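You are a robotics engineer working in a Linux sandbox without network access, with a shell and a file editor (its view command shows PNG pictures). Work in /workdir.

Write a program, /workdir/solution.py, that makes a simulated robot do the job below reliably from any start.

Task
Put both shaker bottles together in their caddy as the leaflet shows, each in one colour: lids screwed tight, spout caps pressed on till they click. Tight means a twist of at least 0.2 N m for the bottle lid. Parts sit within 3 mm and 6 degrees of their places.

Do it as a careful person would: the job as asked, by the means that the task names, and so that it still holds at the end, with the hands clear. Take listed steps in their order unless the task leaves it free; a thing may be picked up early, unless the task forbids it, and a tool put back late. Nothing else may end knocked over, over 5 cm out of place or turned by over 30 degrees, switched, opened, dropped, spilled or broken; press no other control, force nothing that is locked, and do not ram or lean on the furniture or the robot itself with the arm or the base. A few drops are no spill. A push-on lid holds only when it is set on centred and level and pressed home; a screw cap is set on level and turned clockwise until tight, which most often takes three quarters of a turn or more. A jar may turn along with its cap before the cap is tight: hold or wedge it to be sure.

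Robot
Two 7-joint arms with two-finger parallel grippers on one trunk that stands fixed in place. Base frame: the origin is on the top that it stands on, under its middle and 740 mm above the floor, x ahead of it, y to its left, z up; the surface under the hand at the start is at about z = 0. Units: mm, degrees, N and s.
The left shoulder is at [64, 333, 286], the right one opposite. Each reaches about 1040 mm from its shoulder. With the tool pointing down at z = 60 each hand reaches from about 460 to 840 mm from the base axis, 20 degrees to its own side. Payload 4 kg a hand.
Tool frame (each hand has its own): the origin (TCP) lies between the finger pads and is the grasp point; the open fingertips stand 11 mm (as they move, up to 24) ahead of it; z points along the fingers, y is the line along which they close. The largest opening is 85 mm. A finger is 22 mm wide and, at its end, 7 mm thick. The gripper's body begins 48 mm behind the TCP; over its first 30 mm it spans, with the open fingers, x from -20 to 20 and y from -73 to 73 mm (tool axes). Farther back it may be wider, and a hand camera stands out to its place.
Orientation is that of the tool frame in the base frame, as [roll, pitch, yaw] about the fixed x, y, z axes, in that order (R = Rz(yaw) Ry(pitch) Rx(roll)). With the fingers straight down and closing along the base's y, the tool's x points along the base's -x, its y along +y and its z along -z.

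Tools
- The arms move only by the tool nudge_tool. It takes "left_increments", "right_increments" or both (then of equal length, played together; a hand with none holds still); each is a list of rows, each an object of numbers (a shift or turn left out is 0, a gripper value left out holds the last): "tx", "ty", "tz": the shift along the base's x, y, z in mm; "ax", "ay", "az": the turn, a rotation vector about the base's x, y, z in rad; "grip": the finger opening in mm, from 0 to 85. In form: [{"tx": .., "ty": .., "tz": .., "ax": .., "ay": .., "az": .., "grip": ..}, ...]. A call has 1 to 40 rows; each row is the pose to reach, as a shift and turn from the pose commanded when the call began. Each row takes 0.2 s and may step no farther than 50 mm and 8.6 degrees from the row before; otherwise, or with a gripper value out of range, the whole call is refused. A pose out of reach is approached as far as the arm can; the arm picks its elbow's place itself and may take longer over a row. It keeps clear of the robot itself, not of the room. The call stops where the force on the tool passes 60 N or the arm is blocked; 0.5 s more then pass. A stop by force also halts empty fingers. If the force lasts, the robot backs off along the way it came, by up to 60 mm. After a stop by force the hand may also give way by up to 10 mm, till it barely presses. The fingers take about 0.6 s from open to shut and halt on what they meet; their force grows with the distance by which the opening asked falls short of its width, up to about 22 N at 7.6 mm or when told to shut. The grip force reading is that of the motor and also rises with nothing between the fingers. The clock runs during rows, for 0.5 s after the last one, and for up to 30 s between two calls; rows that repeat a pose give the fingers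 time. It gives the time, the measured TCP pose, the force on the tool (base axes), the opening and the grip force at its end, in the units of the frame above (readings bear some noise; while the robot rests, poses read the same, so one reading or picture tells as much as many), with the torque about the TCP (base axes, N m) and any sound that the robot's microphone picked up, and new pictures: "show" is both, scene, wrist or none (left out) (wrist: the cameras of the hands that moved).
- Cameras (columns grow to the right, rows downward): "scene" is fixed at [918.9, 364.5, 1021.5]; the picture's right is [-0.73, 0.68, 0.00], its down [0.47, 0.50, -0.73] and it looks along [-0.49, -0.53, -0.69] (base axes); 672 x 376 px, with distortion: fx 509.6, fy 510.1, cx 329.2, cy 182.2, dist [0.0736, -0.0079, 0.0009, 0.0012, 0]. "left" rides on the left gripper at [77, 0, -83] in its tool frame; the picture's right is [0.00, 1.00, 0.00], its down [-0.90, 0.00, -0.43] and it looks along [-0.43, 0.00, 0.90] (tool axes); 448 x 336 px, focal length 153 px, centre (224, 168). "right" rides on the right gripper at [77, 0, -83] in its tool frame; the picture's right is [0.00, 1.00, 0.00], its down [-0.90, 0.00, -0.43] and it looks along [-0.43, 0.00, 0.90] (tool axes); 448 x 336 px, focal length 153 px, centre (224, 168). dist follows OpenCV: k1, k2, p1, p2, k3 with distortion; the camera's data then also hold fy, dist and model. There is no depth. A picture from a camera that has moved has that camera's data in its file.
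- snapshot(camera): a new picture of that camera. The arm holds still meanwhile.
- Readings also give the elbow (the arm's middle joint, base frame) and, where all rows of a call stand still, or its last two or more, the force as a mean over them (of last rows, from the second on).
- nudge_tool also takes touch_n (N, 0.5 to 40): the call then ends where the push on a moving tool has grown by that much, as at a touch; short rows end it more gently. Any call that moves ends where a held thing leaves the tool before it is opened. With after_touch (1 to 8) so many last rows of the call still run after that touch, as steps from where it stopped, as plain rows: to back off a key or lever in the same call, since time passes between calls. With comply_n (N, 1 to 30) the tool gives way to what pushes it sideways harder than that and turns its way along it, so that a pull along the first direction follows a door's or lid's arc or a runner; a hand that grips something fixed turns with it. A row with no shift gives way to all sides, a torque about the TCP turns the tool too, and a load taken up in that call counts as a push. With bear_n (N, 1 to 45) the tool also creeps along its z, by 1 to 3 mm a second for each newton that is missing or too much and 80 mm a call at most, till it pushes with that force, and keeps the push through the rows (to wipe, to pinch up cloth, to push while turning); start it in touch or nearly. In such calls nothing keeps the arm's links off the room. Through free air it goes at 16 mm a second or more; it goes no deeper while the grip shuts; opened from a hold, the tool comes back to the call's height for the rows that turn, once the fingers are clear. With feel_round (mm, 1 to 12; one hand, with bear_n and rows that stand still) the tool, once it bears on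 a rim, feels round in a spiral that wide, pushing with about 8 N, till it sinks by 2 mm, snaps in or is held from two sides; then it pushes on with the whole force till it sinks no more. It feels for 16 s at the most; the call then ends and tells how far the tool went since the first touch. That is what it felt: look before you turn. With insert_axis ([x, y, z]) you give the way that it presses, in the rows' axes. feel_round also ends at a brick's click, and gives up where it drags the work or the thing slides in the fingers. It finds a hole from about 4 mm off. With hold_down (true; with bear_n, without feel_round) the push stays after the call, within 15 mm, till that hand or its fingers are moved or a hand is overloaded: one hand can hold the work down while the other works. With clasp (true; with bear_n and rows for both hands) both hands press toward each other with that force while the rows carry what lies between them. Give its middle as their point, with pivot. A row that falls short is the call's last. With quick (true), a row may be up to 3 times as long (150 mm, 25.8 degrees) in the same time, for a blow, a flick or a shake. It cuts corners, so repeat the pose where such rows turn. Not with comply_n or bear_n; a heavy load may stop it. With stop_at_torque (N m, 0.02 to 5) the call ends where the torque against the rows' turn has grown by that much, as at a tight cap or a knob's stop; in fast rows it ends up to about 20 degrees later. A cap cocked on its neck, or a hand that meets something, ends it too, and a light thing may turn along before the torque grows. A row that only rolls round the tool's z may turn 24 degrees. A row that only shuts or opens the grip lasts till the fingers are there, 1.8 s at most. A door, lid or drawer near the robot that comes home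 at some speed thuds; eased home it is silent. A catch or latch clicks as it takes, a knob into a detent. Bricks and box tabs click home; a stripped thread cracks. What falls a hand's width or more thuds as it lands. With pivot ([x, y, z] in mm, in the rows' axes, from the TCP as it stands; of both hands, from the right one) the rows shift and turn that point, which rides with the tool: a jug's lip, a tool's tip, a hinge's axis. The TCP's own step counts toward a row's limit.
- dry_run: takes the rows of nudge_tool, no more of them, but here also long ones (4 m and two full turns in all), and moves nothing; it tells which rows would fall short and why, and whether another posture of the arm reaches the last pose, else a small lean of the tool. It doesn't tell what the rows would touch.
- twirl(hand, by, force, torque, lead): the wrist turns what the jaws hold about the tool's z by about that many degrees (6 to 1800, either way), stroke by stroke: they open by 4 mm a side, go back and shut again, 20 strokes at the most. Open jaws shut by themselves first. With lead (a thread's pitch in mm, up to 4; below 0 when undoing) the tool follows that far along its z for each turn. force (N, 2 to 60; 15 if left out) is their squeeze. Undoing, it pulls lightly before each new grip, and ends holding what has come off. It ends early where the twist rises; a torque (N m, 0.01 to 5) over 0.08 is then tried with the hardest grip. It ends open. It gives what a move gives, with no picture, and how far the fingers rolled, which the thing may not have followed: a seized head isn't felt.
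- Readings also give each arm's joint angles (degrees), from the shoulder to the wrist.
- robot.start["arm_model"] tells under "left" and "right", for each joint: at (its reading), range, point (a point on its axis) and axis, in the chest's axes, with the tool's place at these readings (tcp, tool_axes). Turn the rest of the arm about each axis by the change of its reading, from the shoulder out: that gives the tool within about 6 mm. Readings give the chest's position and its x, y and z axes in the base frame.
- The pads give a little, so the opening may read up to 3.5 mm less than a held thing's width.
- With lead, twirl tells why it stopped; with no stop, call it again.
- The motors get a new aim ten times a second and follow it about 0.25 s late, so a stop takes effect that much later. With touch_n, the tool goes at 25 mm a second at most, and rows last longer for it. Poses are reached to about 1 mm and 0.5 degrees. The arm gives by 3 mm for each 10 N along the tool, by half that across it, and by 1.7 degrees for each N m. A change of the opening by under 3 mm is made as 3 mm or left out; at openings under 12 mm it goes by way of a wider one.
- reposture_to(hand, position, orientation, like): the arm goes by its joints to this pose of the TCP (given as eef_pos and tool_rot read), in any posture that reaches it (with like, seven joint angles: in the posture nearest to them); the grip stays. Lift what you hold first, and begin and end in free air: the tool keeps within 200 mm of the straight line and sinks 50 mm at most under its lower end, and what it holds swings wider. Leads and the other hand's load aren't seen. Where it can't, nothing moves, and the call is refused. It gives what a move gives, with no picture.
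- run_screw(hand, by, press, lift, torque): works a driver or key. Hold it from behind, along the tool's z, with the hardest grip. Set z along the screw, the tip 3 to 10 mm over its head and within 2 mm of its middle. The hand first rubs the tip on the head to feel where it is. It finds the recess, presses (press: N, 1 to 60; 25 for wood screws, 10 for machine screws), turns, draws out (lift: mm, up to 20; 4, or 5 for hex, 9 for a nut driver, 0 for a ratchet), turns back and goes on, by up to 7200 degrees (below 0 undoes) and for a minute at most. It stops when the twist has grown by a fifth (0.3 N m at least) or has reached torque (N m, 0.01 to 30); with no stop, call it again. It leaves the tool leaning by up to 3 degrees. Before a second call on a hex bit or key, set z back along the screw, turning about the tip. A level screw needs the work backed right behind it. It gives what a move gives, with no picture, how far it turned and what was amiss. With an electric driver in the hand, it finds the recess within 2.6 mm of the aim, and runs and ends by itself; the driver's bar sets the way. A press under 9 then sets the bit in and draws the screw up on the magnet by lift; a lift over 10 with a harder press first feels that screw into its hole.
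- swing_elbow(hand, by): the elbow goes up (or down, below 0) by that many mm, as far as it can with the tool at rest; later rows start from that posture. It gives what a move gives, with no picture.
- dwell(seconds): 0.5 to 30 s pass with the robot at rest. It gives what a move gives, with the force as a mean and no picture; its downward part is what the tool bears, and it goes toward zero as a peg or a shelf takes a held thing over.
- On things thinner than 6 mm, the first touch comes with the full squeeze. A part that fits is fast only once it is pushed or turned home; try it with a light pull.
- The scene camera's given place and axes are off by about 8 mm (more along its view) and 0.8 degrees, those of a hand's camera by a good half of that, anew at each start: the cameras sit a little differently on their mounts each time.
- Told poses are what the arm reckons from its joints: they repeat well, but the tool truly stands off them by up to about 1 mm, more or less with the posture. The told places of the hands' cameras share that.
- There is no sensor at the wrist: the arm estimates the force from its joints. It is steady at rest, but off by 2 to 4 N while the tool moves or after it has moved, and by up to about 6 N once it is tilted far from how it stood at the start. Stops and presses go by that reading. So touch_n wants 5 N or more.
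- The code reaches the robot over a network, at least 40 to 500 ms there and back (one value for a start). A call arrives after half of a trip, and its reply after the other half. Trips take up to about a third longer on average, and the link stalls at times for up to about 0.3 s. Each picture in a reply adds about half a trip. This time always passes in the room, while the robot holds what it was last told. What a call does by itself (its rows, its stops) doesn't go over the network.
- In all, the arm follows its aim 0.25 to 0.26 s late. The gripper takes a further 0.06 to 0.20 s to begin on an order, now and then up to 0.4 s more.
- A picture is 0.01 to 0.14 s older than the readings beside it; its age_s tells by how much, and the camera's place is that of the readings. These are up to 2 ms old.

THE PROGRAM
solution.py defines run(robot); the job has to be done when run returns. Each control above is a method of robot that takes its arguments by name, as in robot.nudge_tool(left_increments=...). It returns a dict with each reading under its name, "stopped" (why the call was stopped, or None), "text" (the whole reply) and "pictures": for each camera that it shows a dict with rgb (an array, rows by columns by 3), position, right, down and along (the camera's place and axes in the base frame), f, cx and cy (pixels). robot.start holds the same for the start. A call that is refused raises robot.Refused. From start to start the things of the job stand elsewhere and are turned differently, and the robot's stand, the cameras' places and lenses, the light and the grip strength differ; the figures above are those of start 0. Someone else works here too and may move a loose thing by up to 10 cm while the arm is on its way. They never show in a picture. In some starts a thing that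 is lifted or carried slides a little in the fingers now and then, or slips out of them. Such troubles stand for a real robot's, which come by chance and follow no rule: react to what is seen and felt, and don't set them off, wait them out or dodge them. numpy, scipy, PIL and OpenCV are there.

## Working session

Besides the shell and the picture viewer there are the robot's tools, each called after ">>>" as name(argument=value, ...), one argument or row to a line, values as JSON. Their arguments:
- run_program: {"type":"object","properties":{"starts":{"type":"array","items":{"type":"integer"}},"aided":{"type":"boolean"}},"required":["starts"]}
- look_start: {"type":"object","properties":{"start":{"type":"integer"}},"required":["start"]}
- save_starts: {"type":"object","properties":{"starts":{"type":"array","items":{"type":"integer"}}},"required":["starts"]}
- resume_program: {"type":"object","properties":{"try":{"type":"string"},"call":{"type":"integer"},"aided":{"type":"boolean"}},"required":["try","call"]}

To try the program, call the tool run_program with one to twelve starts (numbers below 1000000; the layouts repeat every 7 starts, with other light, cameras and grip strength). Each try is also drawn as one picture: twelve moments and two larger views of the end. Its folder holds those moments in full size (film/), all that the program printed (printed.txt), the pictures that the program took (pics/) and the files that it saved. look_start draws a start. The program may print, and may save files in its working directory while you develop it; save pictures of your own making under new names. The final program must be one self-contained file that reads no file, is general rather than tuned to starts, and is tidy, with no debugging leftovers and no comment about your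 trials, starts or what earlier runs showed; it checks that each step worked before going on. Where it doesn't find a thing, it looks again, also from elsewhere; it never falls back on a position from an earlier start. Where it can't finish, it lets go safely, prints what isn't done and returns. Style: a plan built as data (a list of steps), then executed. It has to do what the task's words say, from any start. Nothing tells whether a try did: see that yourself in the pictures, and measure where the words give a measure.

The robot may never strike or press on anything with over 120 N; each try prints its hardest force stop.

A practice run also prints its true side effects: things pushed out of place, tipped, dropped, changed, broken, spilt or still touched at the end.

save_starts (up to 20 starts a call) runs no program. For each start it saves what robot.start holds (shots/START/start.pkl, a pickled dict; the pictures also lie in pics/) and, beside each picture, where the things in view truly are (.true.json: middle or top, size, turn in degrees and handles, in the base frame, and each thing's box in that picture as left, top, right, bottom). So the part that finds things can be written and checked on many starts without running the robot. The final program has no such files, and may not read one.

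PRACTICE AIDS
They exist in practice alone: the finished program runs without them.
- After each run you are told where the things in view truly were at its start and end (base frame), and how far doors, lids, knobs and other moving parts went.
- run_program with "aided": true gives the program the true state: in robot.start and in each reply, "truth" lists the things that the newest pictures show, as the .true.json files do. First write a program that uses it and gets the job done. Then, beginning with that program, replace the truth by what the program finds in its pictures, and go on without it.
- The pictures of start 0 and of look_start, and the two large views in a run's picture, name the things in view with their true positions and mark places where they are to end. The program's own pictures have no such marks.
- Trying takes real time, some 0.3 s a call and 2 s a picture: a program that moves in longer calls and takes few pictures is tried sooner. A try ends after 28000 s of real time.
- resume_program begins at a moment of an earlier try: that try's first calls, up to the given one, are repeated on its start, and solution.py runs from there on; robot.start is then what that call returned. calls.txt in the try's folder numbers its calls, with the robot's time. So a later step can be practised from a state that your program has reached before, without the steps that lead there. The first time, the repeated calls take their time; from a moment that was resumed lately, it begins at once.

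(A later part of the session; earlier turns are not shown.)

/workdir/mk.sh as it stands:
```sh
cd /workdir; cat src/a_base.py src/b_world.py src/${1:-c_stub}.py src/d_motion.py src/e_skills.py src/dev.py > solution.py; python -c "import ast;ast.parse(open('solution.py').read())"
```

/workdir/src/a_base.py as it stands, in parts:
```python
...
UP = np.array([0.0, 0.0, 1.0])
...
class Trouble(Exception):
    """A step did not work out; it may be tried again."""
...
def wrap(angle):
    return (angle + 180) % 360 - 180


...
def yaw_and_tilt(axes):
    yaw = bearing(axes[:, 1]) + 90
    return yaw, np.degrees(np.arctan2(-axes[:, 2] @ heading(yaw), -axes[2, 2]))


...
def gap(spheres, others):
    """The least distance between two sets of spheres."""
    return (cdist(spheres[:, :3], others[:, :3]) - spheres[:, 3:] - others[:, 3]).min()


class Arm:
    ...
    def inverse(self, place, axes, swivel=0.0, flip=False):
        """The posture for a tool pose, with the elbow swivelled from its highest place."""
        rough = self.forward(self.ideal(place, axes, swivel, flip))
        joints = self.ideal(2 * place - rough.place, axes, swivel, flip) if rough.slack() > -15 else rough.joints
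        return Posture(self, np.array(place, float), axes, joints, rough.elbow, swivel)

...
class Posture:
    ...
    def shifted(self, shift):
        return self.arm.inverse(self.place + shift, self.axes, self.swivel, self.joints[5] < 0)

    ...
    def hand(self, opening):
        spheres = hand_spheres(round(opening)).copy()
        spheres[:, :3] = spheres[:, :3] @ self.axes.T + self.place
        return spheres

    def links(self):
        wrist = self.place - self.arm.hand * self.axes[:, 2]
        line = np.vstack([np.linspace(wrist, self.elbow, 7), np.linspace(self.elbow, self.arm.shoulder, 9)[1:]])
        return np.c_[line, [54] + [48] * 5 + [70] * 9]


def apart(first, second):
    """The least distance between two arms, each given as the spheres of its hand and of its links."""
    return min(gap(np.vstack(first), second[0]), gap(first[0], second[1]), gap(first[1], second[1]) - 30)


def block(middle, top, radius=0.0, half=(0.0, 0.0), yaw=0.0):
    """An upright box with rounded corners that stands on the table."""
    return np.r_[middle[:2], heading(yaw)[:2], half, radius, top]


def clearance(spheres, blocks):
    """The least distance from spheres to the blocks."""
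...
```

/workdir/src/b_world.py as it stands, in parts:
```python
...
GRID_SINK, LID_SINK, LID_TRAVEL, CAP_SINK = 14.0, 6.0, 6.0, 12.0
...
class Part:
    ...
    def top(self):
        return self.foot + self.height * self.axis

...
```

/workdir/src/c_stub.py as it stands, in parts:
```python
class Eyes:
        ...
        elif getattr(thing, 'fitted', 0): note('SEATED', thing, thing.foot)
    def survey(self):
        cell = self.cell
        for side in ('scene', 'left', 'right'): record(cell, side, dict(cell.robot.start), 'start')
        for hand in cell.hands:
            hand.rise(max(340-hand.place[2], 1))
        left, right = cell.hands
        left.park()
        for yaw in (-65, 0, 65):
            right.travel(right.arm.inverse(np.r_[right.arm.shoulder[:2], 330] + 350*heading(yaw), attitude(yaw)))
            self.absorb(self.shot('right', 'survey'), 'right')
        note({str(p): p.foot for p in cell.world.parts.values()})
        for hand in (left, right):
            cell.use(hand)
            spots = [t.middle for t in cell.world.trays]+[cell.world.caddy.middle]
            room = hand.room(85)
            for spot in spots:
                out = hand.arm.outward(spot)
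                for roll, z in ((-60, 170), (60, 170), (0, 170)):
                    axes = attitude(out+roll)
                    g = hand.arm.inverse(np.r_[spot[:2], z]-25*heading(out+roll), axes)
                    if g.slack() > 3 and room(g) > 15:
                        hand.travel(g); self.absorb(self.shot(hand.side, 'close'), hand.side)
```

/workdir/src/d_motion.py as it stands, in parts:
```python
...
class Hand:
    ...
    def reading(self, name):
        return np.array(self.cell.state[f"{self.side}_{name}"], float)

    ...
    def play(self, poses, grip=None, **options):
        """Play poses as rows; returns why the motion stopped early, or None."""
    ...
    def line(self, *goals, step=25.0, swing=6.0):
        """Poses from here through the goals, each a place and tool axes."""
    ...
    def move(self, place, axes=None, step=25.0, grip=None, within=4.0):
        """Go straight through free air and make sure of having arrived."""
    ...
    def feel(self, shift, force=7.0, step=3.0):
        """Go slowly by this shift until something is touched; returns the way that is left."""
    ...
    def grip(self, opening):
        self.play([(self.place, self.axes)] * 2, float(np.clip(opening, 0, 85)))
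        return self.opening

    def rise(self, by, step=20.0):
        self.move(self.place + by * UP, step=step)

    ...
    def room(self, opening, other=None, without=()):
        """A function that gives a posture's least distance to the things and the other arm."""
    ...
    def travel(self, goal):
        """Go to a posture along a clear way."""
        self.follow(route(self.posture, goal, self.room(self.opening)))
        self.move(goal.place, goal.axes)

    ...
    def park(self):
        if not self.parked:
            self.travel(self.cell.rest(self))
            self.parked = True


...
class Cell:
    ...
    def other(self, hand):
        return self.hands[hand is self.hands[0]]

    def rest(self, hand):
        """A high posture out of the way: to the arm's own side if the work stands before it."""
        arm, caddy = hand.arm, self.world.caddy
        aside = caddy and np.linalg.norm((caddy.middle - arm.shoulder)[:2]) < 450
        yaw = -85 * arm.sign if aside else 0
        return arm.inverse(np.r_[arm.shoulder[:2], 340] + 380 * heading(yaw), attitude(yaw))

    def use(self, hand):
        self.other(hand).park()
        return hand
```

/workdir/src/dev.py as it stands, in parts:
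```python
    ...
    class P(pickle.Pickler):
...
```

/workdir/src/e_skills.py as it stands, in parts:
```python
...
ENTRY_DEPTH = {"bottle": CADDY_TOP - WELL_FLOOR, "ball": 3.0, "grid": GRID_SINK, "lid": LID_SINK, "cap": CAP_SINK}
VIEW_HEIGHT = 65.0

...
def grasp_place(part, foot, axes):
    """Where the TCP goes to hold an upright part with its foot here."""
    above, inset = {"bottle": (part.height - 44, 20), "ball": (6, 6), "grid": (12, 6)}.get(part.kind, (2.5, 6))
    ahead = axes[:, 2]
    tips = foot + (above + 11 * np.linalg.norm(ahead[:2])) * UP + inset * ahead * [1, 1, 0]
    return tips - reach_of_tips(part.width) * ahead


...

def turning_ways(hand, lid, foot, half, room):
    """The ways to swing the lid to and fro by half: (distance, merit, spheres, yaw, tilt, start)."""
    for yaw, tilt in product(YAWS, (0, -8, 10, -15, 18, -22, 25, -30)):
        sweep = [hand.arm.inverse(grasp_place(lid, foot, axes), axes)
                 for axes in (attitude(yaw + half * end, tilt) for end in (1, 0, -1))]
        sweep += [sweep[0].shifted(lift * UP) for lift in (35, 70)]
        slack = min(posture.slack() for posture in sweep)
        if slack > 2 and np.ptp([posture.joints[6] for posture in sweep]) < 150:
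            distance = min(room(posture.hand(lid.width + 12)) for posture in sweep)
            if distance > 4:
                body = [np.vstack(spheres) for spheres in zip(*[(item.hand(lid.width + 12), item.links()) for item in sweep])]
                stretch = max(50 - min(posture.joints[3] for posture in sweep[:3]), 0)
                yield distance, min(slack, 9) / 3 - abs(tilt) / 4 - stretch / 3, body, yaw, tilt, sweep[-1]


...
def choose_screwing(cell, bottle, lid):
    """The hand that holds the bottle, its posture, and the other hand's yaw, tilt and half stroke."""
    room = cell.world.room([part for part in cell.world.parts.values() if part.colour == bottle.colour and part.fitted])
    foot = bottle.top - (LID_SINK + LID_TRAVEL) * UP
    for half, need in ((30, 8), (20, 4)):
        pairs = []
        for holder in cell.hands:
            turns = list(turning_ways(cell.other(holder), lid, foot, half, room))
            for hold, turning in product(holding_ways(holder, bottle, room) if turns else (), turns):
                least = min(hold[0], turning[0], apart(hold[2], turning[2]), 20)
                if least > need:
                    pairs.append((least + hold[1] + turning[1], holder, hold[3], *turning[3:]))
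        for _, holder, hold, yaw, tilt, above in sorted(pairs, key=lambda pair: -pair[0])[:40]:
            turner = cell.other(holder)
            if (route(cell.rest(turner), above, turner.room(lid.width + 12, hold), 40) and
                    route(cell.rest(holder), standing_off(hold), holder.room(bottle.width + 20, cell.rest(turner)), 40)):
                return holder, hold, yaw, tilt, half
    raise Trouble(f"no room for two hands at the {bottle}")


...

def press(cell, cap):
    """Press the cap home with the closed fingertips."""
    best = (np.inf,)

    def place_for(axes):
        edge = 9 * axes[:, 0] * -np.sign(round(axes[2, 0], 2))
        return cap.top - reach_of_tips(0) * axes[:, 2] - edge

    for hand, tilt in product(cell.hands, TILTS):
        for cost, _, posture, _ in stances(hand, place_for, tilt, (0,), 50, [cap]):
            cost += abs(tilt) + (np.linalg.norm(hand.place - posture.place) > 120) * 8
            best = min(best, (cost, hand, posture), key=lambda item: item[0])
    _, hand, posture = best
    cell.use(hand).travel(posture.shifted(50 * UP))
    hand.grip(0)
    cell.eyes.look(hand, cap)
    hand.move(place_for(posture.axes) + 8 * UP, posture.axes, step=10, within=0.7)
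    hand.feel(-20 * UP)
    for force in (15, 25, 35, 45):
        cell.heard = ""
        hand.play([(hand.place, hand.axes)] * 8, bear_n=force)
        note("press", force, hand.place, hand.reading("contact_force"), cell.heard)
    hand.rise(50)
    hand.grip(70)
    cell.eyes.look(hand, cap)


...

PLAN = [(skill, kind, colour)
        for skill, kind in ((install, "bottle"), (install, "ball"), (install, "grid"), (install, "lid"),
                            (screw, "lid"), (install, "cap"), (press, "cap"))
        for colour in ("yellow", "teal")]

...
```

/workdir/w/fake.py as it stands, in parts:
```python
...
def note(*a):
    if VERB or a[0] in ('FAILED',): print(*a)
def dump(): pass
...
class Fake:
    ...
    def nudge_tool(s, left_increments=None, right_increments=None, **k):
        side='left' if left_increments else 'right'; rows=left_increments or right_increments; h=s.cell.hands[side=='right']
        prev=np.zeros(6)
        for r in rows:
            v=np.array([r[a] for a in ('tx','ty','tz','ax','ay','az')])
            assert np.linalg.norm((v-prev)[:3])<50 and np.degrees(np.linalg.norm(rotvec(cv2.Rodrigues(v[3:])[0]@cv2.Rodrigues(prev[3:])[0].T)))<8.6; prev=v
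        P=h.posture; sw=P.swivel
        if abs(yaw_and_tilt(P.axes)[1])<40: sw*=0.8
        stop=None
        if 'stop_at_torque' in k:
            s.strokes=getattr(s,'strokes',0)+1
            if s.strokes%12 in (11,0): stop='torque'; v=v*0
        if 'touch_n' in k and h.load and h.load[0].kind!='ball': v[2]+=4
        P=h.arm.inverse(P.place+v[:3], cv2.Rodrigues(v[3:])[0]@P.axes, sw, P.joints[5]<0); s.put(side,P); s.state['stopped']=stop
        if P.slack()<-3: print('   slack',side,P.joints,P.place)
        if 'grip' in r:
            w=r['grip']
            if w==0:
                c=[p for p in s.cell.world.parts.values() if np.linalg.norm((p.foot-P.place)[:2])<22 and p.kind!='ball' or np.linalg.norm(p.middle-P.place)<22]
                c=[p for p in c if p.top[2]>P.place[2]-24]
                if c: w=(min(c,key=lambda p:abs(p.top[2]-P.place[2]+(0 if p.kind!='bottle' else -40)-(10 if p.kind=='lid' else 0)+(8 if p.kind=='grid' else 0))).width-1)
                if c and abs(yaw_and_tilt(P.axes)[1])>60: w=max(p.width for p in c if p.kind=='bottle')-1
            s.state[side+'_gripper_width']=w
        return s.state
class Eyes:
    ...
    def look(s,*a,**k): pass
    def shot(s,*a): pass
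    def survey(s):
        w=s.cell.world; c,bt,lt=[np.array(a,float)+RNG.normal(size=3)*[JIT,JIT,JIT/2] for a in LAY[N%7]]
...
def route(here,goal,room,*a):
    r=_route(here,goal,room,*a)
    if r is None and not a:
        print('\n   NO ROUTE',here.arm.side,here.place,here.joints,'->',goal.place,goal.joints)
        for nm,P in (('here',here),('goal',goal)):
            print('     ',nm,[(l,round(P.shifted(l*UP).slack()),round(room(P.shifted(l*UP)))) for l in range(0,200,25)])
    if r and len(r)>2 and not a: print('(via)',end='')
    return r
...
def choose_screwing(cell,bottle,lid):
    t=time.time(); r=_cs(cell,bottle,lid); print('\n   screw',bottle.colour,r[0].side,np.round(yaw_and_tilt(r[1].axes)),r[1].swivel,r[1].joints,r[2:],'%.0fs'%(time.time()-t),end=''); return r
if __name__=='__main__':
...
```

```bash
cd /workdir && cp -r src w/src_ctx2 && python - <<'EOF'
s=open('src/e_skills.py').read()
a=s.index('def turning_ways'); b=s.index('def press')
new='''def turning_ways(hand, lid, room):
    """The ways to swing the seated lid to and fro: (distance, merit, spheres, yaw, tilt, posture above)."""
    opening, foot = lid.width + 12, lid.foot - LID_TRAVEL * UP
    for tilt in (0, 8, -8, 15, -15, 22, -22, 29, -29):
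        ring = []
        for yaw in range(0, 360, 10):
            low = hand.arm.inverse(grasp_place(lid, foot, attitude(yaw, tilt)), attitude(yaw, tilt))
            ring.append((low, room(low.hand(opening)) if low.slack() > 2 else 0))
        for index in range(36):
            sweep, distances = zip(*[ring[(index + step) % 36] for step in range(-2, 3)])
            if min(distances) < 4 or np.ptp([posture.joints[6] for posture in sweep]) > 150:
                continue
            above = sweep[-1].shifted(60 * UP)
            slack = min(posture.slack() for posture in (*sweep, above))
            if slack > 2:
                body = [np.vstack(spheres) for spheres in zip(*[(item.hand(opening), item.links()) for item in sweep[::2]])]
                stretch = max(50 - min(posture.joints[3] for posture in sweep), 0)
                yield min(distances), min(slack, 9) / 3 - abs(tilt) / 5 - stretch / 3, body, 10 * index, tilt, above


def holding_ways(hand, bottle, room):
    """The ways to hold the bottle from the side: (distance, merit, spheres, posture)."""
    for yaw, tilt, drop, swivel in product(range(0, 360, 10), (-85, -78, -70, 58), (48, 40), range(-60, 61, 30)):
        axes = attitude(yaw, tilt)
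        posture = hand.arm.inverse(bottle.top - drop * UP - 8 * axes[:, 2], axes, swivel)
        if posture.slack() < 4 or (above := posture.shifted(HOLD_RISE * UP)).slack() < 4:
            continue
        distance = min(room(np.vstack([item.hand(bottle.width + 22), item.links()[:9]])) for item in (posture, above))
        if distance > 4:
            merit = min(posture.slack(), above.slack(), 15) / 3 - abs(swivel) / 30
            yield distance, merit, (posture.hand(bottle.width), posture.links()), posture


def choose_screwing(cell, bottle, lid):
    """The hand that holds the bottle, its posture, and the other hand's yaw and tilt."""
    stack = [part for part in cell.world.parts.values() if part.colour == bottle.colour and part.fitted]
    pairs = []
    for holder in cell.hands:
        turns = list(turning_ways(cell.other(holder), lid, cell.world.room(stack)))
        for hold, turning in product(holding_ways(holder, bottle, cell.world.room()) if turns else (), turns):
            near = np.array([hold[0], turning[0], apart(hold[2], turning[2])])
            if near.min() > 4:
                pairs.append((hold[1] + turning[1] - (120 / near).sum(), holder, hold[3], *turning[3:], near))
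    for _, holder, hold, yaw, tilt, above, near in sorted(pairs, key=lambda pair: -pair[0])[:40]:
        turner = cell.other(holder)
        if (route(cell.rest(turner), above, turner.room(lid.width + 12, hold), 40) and
                route(cell.rest(holder), hold.shifted(HOLD_RISE * UP), holder.room(bottle.width + 22, cell.rest(turner)), 40)):
            note("near", near, len(pairs))
            return holder, hold, yaw, tilt
    raise Trouble(f"no room for two hands at the {bottle}")


def screw(cell, lid):
    """Hold the bottle with one hand and turn the lid with the other until it is tight."""
    bottle, half = cell.world.parts["bottle", lid.colour], 20
    holder, hold, yaw, tilt = choose_screwing(cell, bottle, lid)
    note("screw", holder.side, yaw_and_tilt(hold.axes), hold.swivel, hold.place, "turner", yaw, tilt, half)
    turner, planned, opening = cell.other(holder), bottle.foot.copy(), lid.width + 12
    cell.use(holder).grip(bottle.width + 22)
    holder.travel(hold.shifted(HOLD_RISE * UP))
    cell.eyes.look(holder, lid)
    holder.move(hold.place + (bottle.foot - planned) + HOLD_RISE * UP, hold.axes, step=12, within=0.8)
    if holder.feel(-HOLD_RISE * UP, force=8, step=5) > 3 or abs(holder.grip(0) - bottle.width + 1) > 4:
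        raise Trouble(f"the {bottle} is not held")
    first = attitude(yaw + half, tilt)
    turner.grip(opening)
    turner.travel(turner.arm.inverse(grasp_place(lid, lid.foot, first) + 55 * UP, first))
    cell.eyes.look(turner, lid)
    turner.move(grasp_place(lid, lid.foot, first) + 25 * UP, first, step=12, within=0.7)
    if turner.feel(-25 * UP) > 2:
        raise Trouble(f"the fingers do not get round the {lid}")
    turned, stops = 0.0, 0
    while turned < 800 and stops < 2:
        foot = np.r_[lid.foot[:2], bottle.top[2] - LID_SINK - min(turned / 90, LID_TRAVEL)]
        sweep = [(grasp_place(lid, foot, axes), axes)
                 for axes in (attitude(angle, tilt) for angle in np.arange(yaw + half, yaw - half - 1, -5))]
        turner.move(*sweep[0], within=0.8)
        turner.grip(0)
        before = turner.reading("wrist_torque")[2], holder.reading("wrist_torque")[2]
        stopped = turner.play(sweep[1:], stop_at_torque=0.35)
        done = wrap(yaw + half - yaw_and_tilt(turner.axes)[0])
        turned += done
        stops = stops + 1 if stopped else 0
        note("stroke", round(done), round(turned), before, turner.reading("wrist_torque"), holder.reading("wrist_torque"), turner.reading("contact_force"), stopped and stopped[:70])
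        cell.eyes.spy(turner)
        turner.grip(opening)
        turner.play(turner.line(*sweep[:max(round(done / 5), 1)][::-1], swing=8))
    lid.foot = foot
    turner.rise(55)
    cell.eyes.look(turner, lid)
    holder.grip(bottle.width + 22)
    turner.park()
    holder.rise(HOLD_RISE, step=12)
    cell.eyes.look(holder, lid)


'''
s=s[:a]+new+s[b:]
s=s.replace("VIEW_HEIGHT = 65.0","VIEW_HEIGHT, HOLD_RISE = 65.0, 80.0")
s=s.replace('''PLAN = [(skill, kind, colour)
        for skill, kind in ((install, "bottle"), (install, "ball"), (install, "grid"), (install, "lid"),
                            (screw, "lid"), (install, "cap"), (press, "cap"))
        for colour in ("yellow", "teal")]''','''PLAN = [(skill, kind, colour)
        for kind, skills in (("bottle", [install]), ("ball", [install]), ("grid", [install]),
                             ("lid", [install, screw]), ("cap", [install, press]))
        for colour in ("yellow", "teal") for skill in skills]''')
open('src/e_skills.py','w').write(s)
s=open('w/fake.py').read()
s=s.replace("    def shot(s,*a): pass","    def shot(s,*a): pass\n    def spy(s,*a): pass").replace("a[0] in ('FAILED',)","a[0] in ('FAILED','near')")
s=s.replace("if c and abs(yaw_and_tilt(P.axes)[1])>60","if c and abs(yaw_and_tilt(P.axes)[1])>50")
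open('w/fake.py','w').write(s)
s=open('src/c_stub.py').read()
s=s.replace("    def survey(self):","""    def spy(self, hand):
        r = self.shot(hand.side, 'spy')
        note('SPY', [(t['name'][-6:], t['size'][0], t['centre'], t['yaw'], t['tilt']) for t in r['truth'] if t['name'] in ('bottle lid', 'shaker bottle', 'spout cap') and np.linalg.norm((t['centre']-hand.place)[:2]) < 30])
    def survey(self):""")
open('src/c_stub.py','w').write(s)
EOF
(python w/fake.py 0 0 1 2 3 > w/o1.txt 2>&1 &) ; python w/fake.py 0 4 5 6 > w/o2.txt 2>&1; sleep 20; cat w/o1.txt w/o2.txt | sed 's/bott y.*lid y/lid y/'
```

```text
start 0
  lid y: l t0 roll 1>2;near [10. 30.  8.] 156

   screw yellow right [240. -85.] 60 [  83.   90.   53.   97.  -18.   98. -128.] (290, 0) 6s  lid t: r t8 roll 0>-5;near [10. 27. 26.] 3614

   screw teal right [ 70. -85.] -30 [-104.   78.  -26.  120.   -9.   63.  157.] (70, 15) 4s  cap y: l t0 roll -3>2;  cap t: r t8 roll -9>-5;
   calls 371 15s
start 1
  lid y: l t0 roll 4>2;near [10. 10. 15.] 127

   screw yellow left [270. -85.] 30 [  43.   80.  -26.  121. -145.   85. -148.] (330, 29) 5s(via)  lid t: r t8 roll -3>0;near [10. 30. 26.] 3199

   screw teal right [ 90. -85.] -30 [-87.  77. -28. 109.  -7.  76. 154.] (270, -15) 3s  cap y: l t0 roll -1>-13;  cap t: r t8 roll 3>0;
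   calls 370 14s
start 2
  lid y: r t8 roll 1>4;near [10. 28. 18.] 1089

   screw yellow right [ 50. -85.] -30 [-121.   81.  -26.  116.  -11.   65.  158.] (260, -22) 3s  lid t: r t15 roll 7>-1;near [10. 33. 23.] 444

   screw teal left [270. -85.] 30 [  46.   77.  -27.  113. -148.   77. -153.] (130, -22) 4s  cap y: r t8 roll -4>4;  cap t: r t8 roll -3>-1;
   calls 371 11s
start 3
  lid y: r t15 roll 5>5;near [10. 19. 22.] 198

   screw yellow left [270. -85.] 30 [  49.   80.  -27.  110. -150.   78. -153.] (320, 22) 4s  lid t: r t0 roll -18>-19;near [10. 39. 28.] 1239

   screw teal right [100. -85.] -30 [-77.  78. -28.  94.  -6.  91. 151.] (280, -22) 3s  cap y: r t15 roll -5>-9;  cap t: r t0 roll 1>-4;
   calls 351 11s
start 4
  lid y: l t8 roll 18>49;near [10. 10. 18.] 114

   screw yellow left [270. -78.] 30 [  47.   75.  -28.  119. -154.   75. -150.] (140, -29) 4s(via)  lid t: r t8 roll -1>-4;near [10. 20. 29.] 1462

   screw teal right [ 70. -85.] -30 [-106.   77.  -27.  113.   -8.   72.  155.] (70, 29) 3s  cap y: l t8 roll 58>63;  cap t: r t8 roll 5>-4;
   calls 375 13s
start 5
  lid y: l t0 roll 6>2;near [10. 30.  8.] 373

   screw yellow right [230. -85.] 60 [  75.   89.   54.   97.  -18.  100. -128.] (300, 0) 6s  lid t: r t8 roll 4>-2;near [10. 36. 26.] 3049

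   screw teal right [ 90. -85.] -30 [-86.  77. -28. 109.  -8.  76. 154.] (270, -15) 4s  cap y: l t0 roll 2>2;  cap t: r t8 roll 6>-2;
   calls 367 15s
start 6
  lid y: l t0 roll -1>2;near [10. 28. 15.] 520

   screw yellow right [230. -85.] 60 [  72.   90.   53.   99.  -17.   95. -127.] (270, 0) 6s  lid t: r t15 roll 2>-2;near [10. 13. 20.] 1153

   screw teal right [ 70. -78.] -30 [-108.   72.  -29.  117.   -5.   67.  152.] (250, -15) 3s
   NO ROUTE left [ 189. -397.  194.] [ 75.  56. -11.  40.   7.  70.   8.] -> [440. 330. 340.] [-0. 10.  0. 90. -0. 81.  0.]
      here [(0, 20, 2), (25, 16, 0), (50, 12, 3), (75, 6, 7), (100, -3, 14), (125, -20, 23), (150, -20, 37), (175, -20, 49)]
      goal [(0, 36, 55), (25, 32, 80), (50, 27, 105), (75, 23, 130), (100, 18, 155), (125, 13, 180), (150, 8, 205), (175, 3, 230)]
FAILED no clear way for the left arm
FAILED screw lid teal no clear way for the left arm

   calls 303 13s
```

```bash
cd /workdir && python - <<'EOF'
s=open('src/e_skills.py').read()
s=s.replace('''def holding_ways(hand, bottle, room):
    """The ways to hold the bottle from the side: (distance, merit, spheres, posture)."""
''','''def holding_ways(hand, bottle, room):
    """The ways to hold the bottle from the side: (distance, merit, spheres, posture)."""
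    stack = np.array([block(bottle.foot, bottle.top[2] + 16, bottle.radius + 1)])
''')
s=s.replace('''        if distance > 4:
            merit = min(posture.slack(), above.slack(), 15)''','''        if distance > 4 and clearance(posture.hand(bottle.width + 22), stack) > 4:
            merit = min(posture.slack(), above.slack(), 15)''')
s=s.replace('''    stack = [part for part in cell.world.parts.values() if part.colour == bottle.colour and part.fitted]
    pairs = []
    for holder in cell.hands:
        turns = list(turning_ways(cell.other(holder), lid, cell.world.room(stack)))
        for hold, turning in product(holding_ways(holder, bottle, cell.world.room()) if turns else (), turns):
            near = np.array([hold[0], turning[0], apart(hold[2], turning[2])])
''','''    room = cell.world.room([part for part in cell.world.parts.values() if part.colour == bottle.colour and part.fitted])
    pairs = []
    for holder in cell.hands:
        turns = list(turning_ways(cell.other(holder), lid, room))
        for hold, turning in product(holding_ways(holder, bottle, room) if turns else (), turns):
            near = np.array([hold[0], turning[0], apart(hold[2], turning[2]), (gap(hold[2][1], turning[2][1]) - 30) / 2])
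''')
s=s.replace('''            return holder, hold, yaw, tilt
''','''            return holder, hold, yaw, tilt, above
''')
s=s.replace("holder, hold, yaw, tilt = choose_screwing","holder, hold, yaw, tilt, above = choose_screwing")
s=s.replace('''    turner.rise(55)
''','''    turner.rise(25)
    turner.move(above.place, above.axes)
''')
s=s.replace("turner.travel(turner.arm.inverse(grasp_place(lid, lid.foot, first) + 55 * UP, first))","turner.travel(above)")
open('src/e_skills.py','w').write(s)
s=open('w/fake.py').read()
s=s.replace("r[2:],'%.0fs'","r[2:4],'%.0fs'")
open('w/fake.py','w').write(s)
EOF
python w/fake.py 0 0 1 2 3 4 5 6 > w/o1.txt 2>&1 & 
cd /workdir; python w/fake.py 12 7 8 9 10 11 12 13 14 15 16 17 18 19 20 > w/o2.txt 2>&1; wait; cat w/o1.txt w/o2.txt | grep -v "^$" | sed 's/  bott y.*near/near/; s/  lid t.*near/ near/; s/  cap y.*//'
```

```text
start 0
near [ 21.  10.  11. 100.] 129
   screw yellow left [270. -78.] 30 [  41.   75.  -27.  125. -150.   78. -147.] (150, -29) 6s(via) near [29. 27. 25. 34.] 3609
   screw teal right [ 80. -85.] -30 [-95.  78. -27. 116.  -8.  68. 156.] (70, 15) 4s
   calls 371 14s
start 1
near [ 16.  10.  15. 100.] 122
   screw yellow left [270. -85.] 30 [  43.   80.  -26.  121. -145.   85. -148.] (330, 29) 5s(via) near [27. 33. 28. 35.] 3191
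   screw teal right [ 70. -85.] -30 [-103.   78.  -27.  118.  -10.   66.  157.] (70, 22) 3s
   calls 372 14s
start 2
near [21. 20. 17. 16.] 1074
   screw yellow right [ 70. -78.] -30 [-106.   74.  -29.  111.   -6.   71.  152.] (250, -29) 3s near [ 29.  33.  23. 121.] 444
   screw teal left [270. -85.] 30 [  46.   77.  -27.  113. -148.   77. -153.] (130, -22) 4s
   calls 371 11s
start 3
near [ 19.  19.  15. 124.] 181
   screw yellow left [260. -85.] 30 [  43.   79.  -27.  106. -134.   67. -160.] (320, 22) 4s near [28. 30. 25. 20.] 1212
   screw teal right [ 90. -78.] -30 [-85.  73. -30. 102.  -7.  80. 150.] (270, -29) 3s
   calls 353 11s
start 4
near [ 17.  10.  15. 138.] 113
   screw yellow left [260. -85.] 30 [  40.   79.  -27.  112. -133.   71. -156.] (140, -29) 4s(via) near [31. 20. 25. 26.] 1460
   screw teal right [ 70. -78.] -30 [-106.   72.  -29.  117.   -7.   67.  153.] (250, -29) 3s
   calls 375 12s
start 5
near [ 16.  13.  15. 127.] 363
   screw yellow left [-80. -85.] 60 [  34.   94.  -46.  123. -152.   86. -122.] (340, 22) 7s(via) near [28. 36. 24. 35.] 3040
   screw teal right [ 70. -78.] 30 [ -57.   71.   29.  124.  -43.   88. -151.] (70, 22) 4s
   calls 369 15s
start 6
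near [ 16.  13.  15. 143.] 509
   screw yellow left [260. -85.] 30 [  37.   79.  -27.  110. -130.   68. -158.] (320, 22) 6s(via) near [26. 20. 23. 39.] 1153
   screw teal right [ 90. -85.] -30 [-92.  77. -28. 106.  -2.  81. 153.] (230, -29) 3s
   calls 376 14s
start 7
near [ 21.  10.  11. 100.] 157
   screw yellow left [270. -78.] 30 [  41.   75.  -27.  126. -150.   78. -147.] (330, 29) 6s(via) near [29. 26. 25. 33.] 3860
   screw teal right [ 80. -85.] -30 [-95.  78. -27. 117.  -8.  68. 156.] (70, 15) 4s
   calls 373 14s
start 8
near [16. 10. 15. 98.] 44
   screw yellow left [270. -85.] 30 [  47.   80.  -26.  119. -148.   86. -149.] (330, 29) 4s(via) near [29. 13. 23. 33.] 1437
   screw teal right [ 80. -85.] -30 [-99.  77. -27. 112.  -4.  75. 154.] (60, 29) 3s
   calls 377 13s
start 9
near [21. 15. 17. 20.] 816
   screw yellow right [ 60. -78.] -30 [-117.   74.  -28.  116.   -5.   66.  153.] (240, -29) 3s near [ 29.  32.  23. 121.] 427
   screw teal left [270. -85.] 30 [  46.   77.  -27.  113. -148.   77. -153.] (130, -22) 4s
   calls 368 12s
start 10
near [ 19.  10.  15. 128.] 101
   screw yellow left [250. -85.] 60 [  26.   92.  -52.   98. -112.   36. -157.] (310, 29) 3s near [26. 30. 25. 23.] 1011
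   screw teal right [ 80. -78.] -30 [-94.  72. -30. 105.  -8.  77. 151.] (260, -29) 3s
   calls 357 11s
start 11
near [ 21.  10.  11. 102.] 36
   screw yellow left [270. -78.] 30 [  46.   75.  -28.  122. -155.   77. -149.] (330, 29) 4s(via) near [33. 25. 24. 30.] 2393
   screw teal right [ 70. -78.] -30 [-105.   72.  -29.  120.   -8.   63.  154.] (250, -22) 3s
   calls 375 13s
start 12
near [ 16.  13.  15. 124.] 218
   screw yellow left [-80. -85.] 60 [  34.   95.  -46.  125. -151.   88. -121.] (340, 22) 7s(via) near [25. 39. 22. 34.] 4291
   screw teal right [ 80. -78.] -30 [-93.  72. -29. 120. -10.  62. 154.] (260, -15) 4s
   calls 373 15s
start 13
near [17. 32. 11. 69.] 1666
   screw yellow left [240. -85.] 0 [  50.   76.    0.   85. -108.   79.  162.] (220, -15) 6s near [25. 39. 25. 15.] 566
   screw teal right [ 80. -78.] -30 [-97.  72. -30. 106.  -6.  78. 151.] (260, -29) 2s
   calls 360 12s
start 14
near [16. 38. 11. 96.] 445
   screw yellow left [260. -85.] 30 [  33.   79.  -26.  114. -127.   70. -155.] (240, -15) 6s(via) near [29. 27. 28. 34.] 3404
   screw teal right [ 70. -85.] -30 [-104.   78.  -27.  118.   -9.   66.  157.] (70, 22) 3s
   calls 374 14s
start 15
near [17. 10. 12. 81.] 14
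   screw yellow left [270. -85.] 30 [  47.   80.  -26.  120. -149.   87. -148.] (340, 29) 4s(via) near [30. 24. 23. 39.] 2249
   screw teal right [ 80. -85.] -30 [-97.  77. -27. 112.  -6.  73. 154.] (60, 29) 3s
   calls 376 13s
start 16
near [17. 16. 21. 16.] 1341
   screw yellow right [ 70. -85.] -30 [-106.   79.  -27.  109.   -7.   75.  154.] (250, -29) 2s near [ 25.  30.  22. 122.] 182
   screw teal left [270. -85.] 30 [  47.   78.  -27.  115. -150.   79. -152.] (320, 29) 4s
   calls 368 11s
start 17
near [ 19.  18.  15. 120.] 460
   screw yellow left [270. -85.] 30 [  47.   79.  -27.  110. -149.   76. -154.] (330, 22) 4s(via) near [33. 31. 25. 24.] 1447
   screw teal right [ 90. -78.] -30 [-83.  73. -30. 101.  -9.  80. 150.] (270, -29) 3s
   calls 358 11s
start 18
near [ 14.  10.  15. 106.] 40
   screw yellow left [270. -85.] 30 [  49.   79.  -26.  115. -151.   82. -151.] (330, 29) 3s near [25. 23. 25. 23.] 1139
   screw teal right [ 70. -78.] -30 [-106.   72.  -29.  115.   -6.   69.  152.] (250, -29) 3s
   calls 358 11s
start 19
near [ 16.  13.  15. 123.] 185
   screw yellow left [-80. -85.] 60 [  35.   95.  -46.  125. -151.   88. -121.] (340, 22) 6s(via) near [27. 37. 22. 37.] 3934
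   screw teal right [ 70. -78.] -30 [-103.   73.  -28.  124.  -10.   57.  156.] (250, -15) 4s
   calls 370 15s
start 20
near [ 16.  10.  15. 139.] 188
   screw yellow left [260. -85.] 30 [  37.   79.  -27.  113. -130.   70. -155.] (320, 29) 5s(via) near [28. 15. 23. 35.] 1707
   screw teal right [ 80. -85.] -30 [-99.  77. -27. 112.  -5.  74. 154.] (60, 29) 3s
   calls 377 13s
```

```bash
cd /workdir && sh mk.sh
```

```text
(no output)
```

>>> run_program(
  starts=[21,22,23],
  aided=true,
)

```text
start 21: the program ran to its end; ended at 1053 s after 582 calls; force stops 0; side effects: none; picture: runs/022_start21/film.png
truly, at the start (base frame, mm): bottle caddy middle [205.0, -308.0, 17.0], turned 98.0 degrees; shaker bottle middle [180.0, -595.0, 62.0], turned 90.0 degrees; mixing ball middle [290.0, -595.0, 18.0], turned 90.0 degrees; strainer grid middle [240.0, -57.0, 17.0], turned 87.0 degrees; shaker bottle middle [180.0, -685.0, 52.0], turned 90.0 degrees; mixing ball middle [290.0, -685.0, 18.0], turned 90.0 degrees; strainer grid middle [244.0, 33.0, 17.0], turned 87.0 degrees; bottle lid middle [159.0, 37.0, 22.0], turned 87.0 degrees; spout cap middle [319.0, 30.0, 12.0], turned 87.0 degrees; bottle lid middle [155.0, -53.0, 22.0], turned 87.0 degrees; spout cap middle [315.0, -60.0, 12.0], turned 87.0 degrees; bottle tray middle [230.0, -640.0, 8.0], turned 90.0 degrees; bottle lid tray middle [232.0, -12.0, 8.0], turned 87.0 degrees; napkin middle [49.0, -957.0, 18.0], its own corners [[84.0, -911.0, 1.0], [134.0, -979.0, 15.0], [20.0, -1058.0, 1.0], [-68.0, -847.0, 1.0]], 32% lying open
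truly, at the end (base frame, mm): bottle caddy middle [204.0, -308.0, 17.0], turned 98.0 degrees; shaker bottle middle [212.0, -358.0, 68.0], turned 153.0 degrees; mixing ball middle [195.0, -267.0, 29.0], turned 165.0 degrees; strainer grid middle [211.0, -357.0, 125.0], turned 17.0 degrees; shaker bottle middle [197.0, -260.0, 58.0], turned -167.0 degrees; bottle lid middle [212.0, -358.0, 132.0], turned -154.0 degrees; spout cap middle [212.0, -358.0, 148.0], turned 28.0 degrees; bottle lid middle [197.0, -260.0, 112.0], turned -94.0 degrees; spout cap middle [196.0, -260.0, 129.0], turned 73.0 degrees; bottle tray middle [230.0, -640.0, 8.0], turned 90.0 degrees; napkin middle [49.0, -957.0, 18.0], its own corners [[84.0, -911.0, 1.0], [134.0, -979.0, 15.0], [20.0, -1058.0, 1.0], [-68.0, -847.0, 1.0]], 32% lying open

start 22: the program ran to its end; ended at 896 s after 576 calls; force stops 0; side effects: none; picture: runs/022_start22/film.png
truly, at the start (base frame, mm): bottle caddy middle [206.0, -323.0, 17.0], turned 103.0 degrees; shaker bottle middle [180.0, -595.0, 62.0], turned 90.0 degrees; mixing ball middle [290.0, -595.0, 18.0], turned 90.0 degrees; strainer grid middle [219.0, -52.0, 17.0], turned 91.0 degrees; shaker bottle middle [180.0, -685.0, 52.0], turned 90.0 degrees; mixing ball middle [290.0, -685.0, 18.0], turned 90.0 degrees; strainer grid middle [217.0, 38.0, 17.0], turned 91.0 degrees; bottle lid middle [132.0, 37.0, 22.0], turned 91.0 degrees; spout cap middle [292.0, 40.0, 12.0], turned 91.0 degrees; bottle lid middle [134.0, -53.0, 22.0], turned 91.0 degrees; spout cap middle [294.0, -50.0, 12.0], turned 91.0 degrees; bottle tray middle [230.0, -640.0, 8.0], turned 90.0 degrees; napkin middle [49.0, -957.0, 18.0], its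 own corners [[84.0, -911.0, 1.0], [134.0, -979.0, 15.0], [20.0, -1058.0, 1.0], [-68.0, -847.0, 1.0]], 32% lying open
truly, at the end (base frame, mm): bottle caddy middle [206.0, -324.0, 17.0], turned 103.0 degrees; shaker bottle middle [219.0, -373.0, 68.0], turned 134.0 degrees; strainer grid middle [218.0, -374.0, 125.0], turned 19.0 degrees; shaker bottle middle [196.0, -276.0, 58.0], turned 177.0 degrees; bottle lid middle [219.0, -373.0, 132.0], turned -173.0 degrees; spout cap middle [219.0, -373.0, 148.0], turned 15.0 degrees; bottle lid middle [196.0, -276.0, 112.0], turned -93.0 degrees; spout cap middle [196.0, -276.0, 128.0], turned 73.0 degrees; bottle tray middle [230.0, -640.0, 8.0], turned 90.0 degrees; napkin middle [49.0, -957.0, 18.0], its own corners [[84.0, -911.0, 1.0], [134.0, -979.0, 15.0], [20.0, -1058.0, 1.0], [-68.0, -847.0, 1.0]], 32% lying open

start 23: the program ran to its end; ended at 905 s after 502 calls; force stops 0; side effects: none; picture: runs/022_start23/film.png
truly, at the start (base frame, mm): bottle caddy middle [205.0, -378.0, 17.0], turned -94.0 degrees; shaker bottle middle [229.0, -118.0, 62.0], turned -90.0 degrees; mixing ball middle [119.0, -118.0, 18.0], turned -90.0 degrees; strainer grid middle [161.0, -660.0, 17.0], turned -96.0 degrees; shaker bottle middle [229.0, -28.0, 52.0], turned -90.0 degrees; mixing ball middle [119.0, -28.0, 18.0], turned -90.0 degrees; strainer grid middle [151.0, -750.0, 17.0], turned -96.0 degrees; bottle lid middle [235.0, -759.0, 22.0], turned -96.0 degrees; spout cap middle [76.0, -741.0, 12.0], turned -96.0 degrees; bottle lid middle [245.0, -670.0, 22.0], turned -96.0 degrees; spout cap middle [86.0, -652.0, 12.0], turned -96.0 degrees; shaker leaflet middle [479.0,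 -355.0, 133.0], turned -85.0 degrees; bottle tray middle [179.0, -73.0, 8.0], turned -90.0 degrees; napkin middle [351.0, 257.0, 18.0], its own corners [[315.0, 211.0, 1.0], [266.0, 279.0, 15.0], [380.0, 358.0, 1.0], [467.0, 147.0, 1.0]], 32% lying open
truly, at the end (base frame, mm): bottle caddy middle [205.0, -377.0, 17.0], turned -94.0 degrees; shaker bottle middle [207.0, -327.0, 68.0], turned -107.0 degrees; mixing ball middle [208.0, -430.0, 29.0], turned 166.0 degrees; shaker bottle middle [202.0, -428.0, 58.0], turned -179.0 degrees; bottle lid middle [207.0, -327.0, 132.0], turned 162.0 degrees; spout cap middle [207.0, -327.0, 148.0], turned -6.0 degrees; bottle lid middle [202.0, -428.0, 117.0], turned -117.0 degrees; spout cap middle [202.0, -428.0, 133.0], turned -47.0 degrees; napkin middle [351.0, 257.0, 18.0], its own corners [[315.0, 211.0, 1.0], [266.0, 279.0, 15.0], [380.0, 358.0, 1.0], [467.0, 147.0, 1.0]], 32% lying open; bottle lid tray middle [165.0, -706.0, 8.0], turned -96.0 degrees
```

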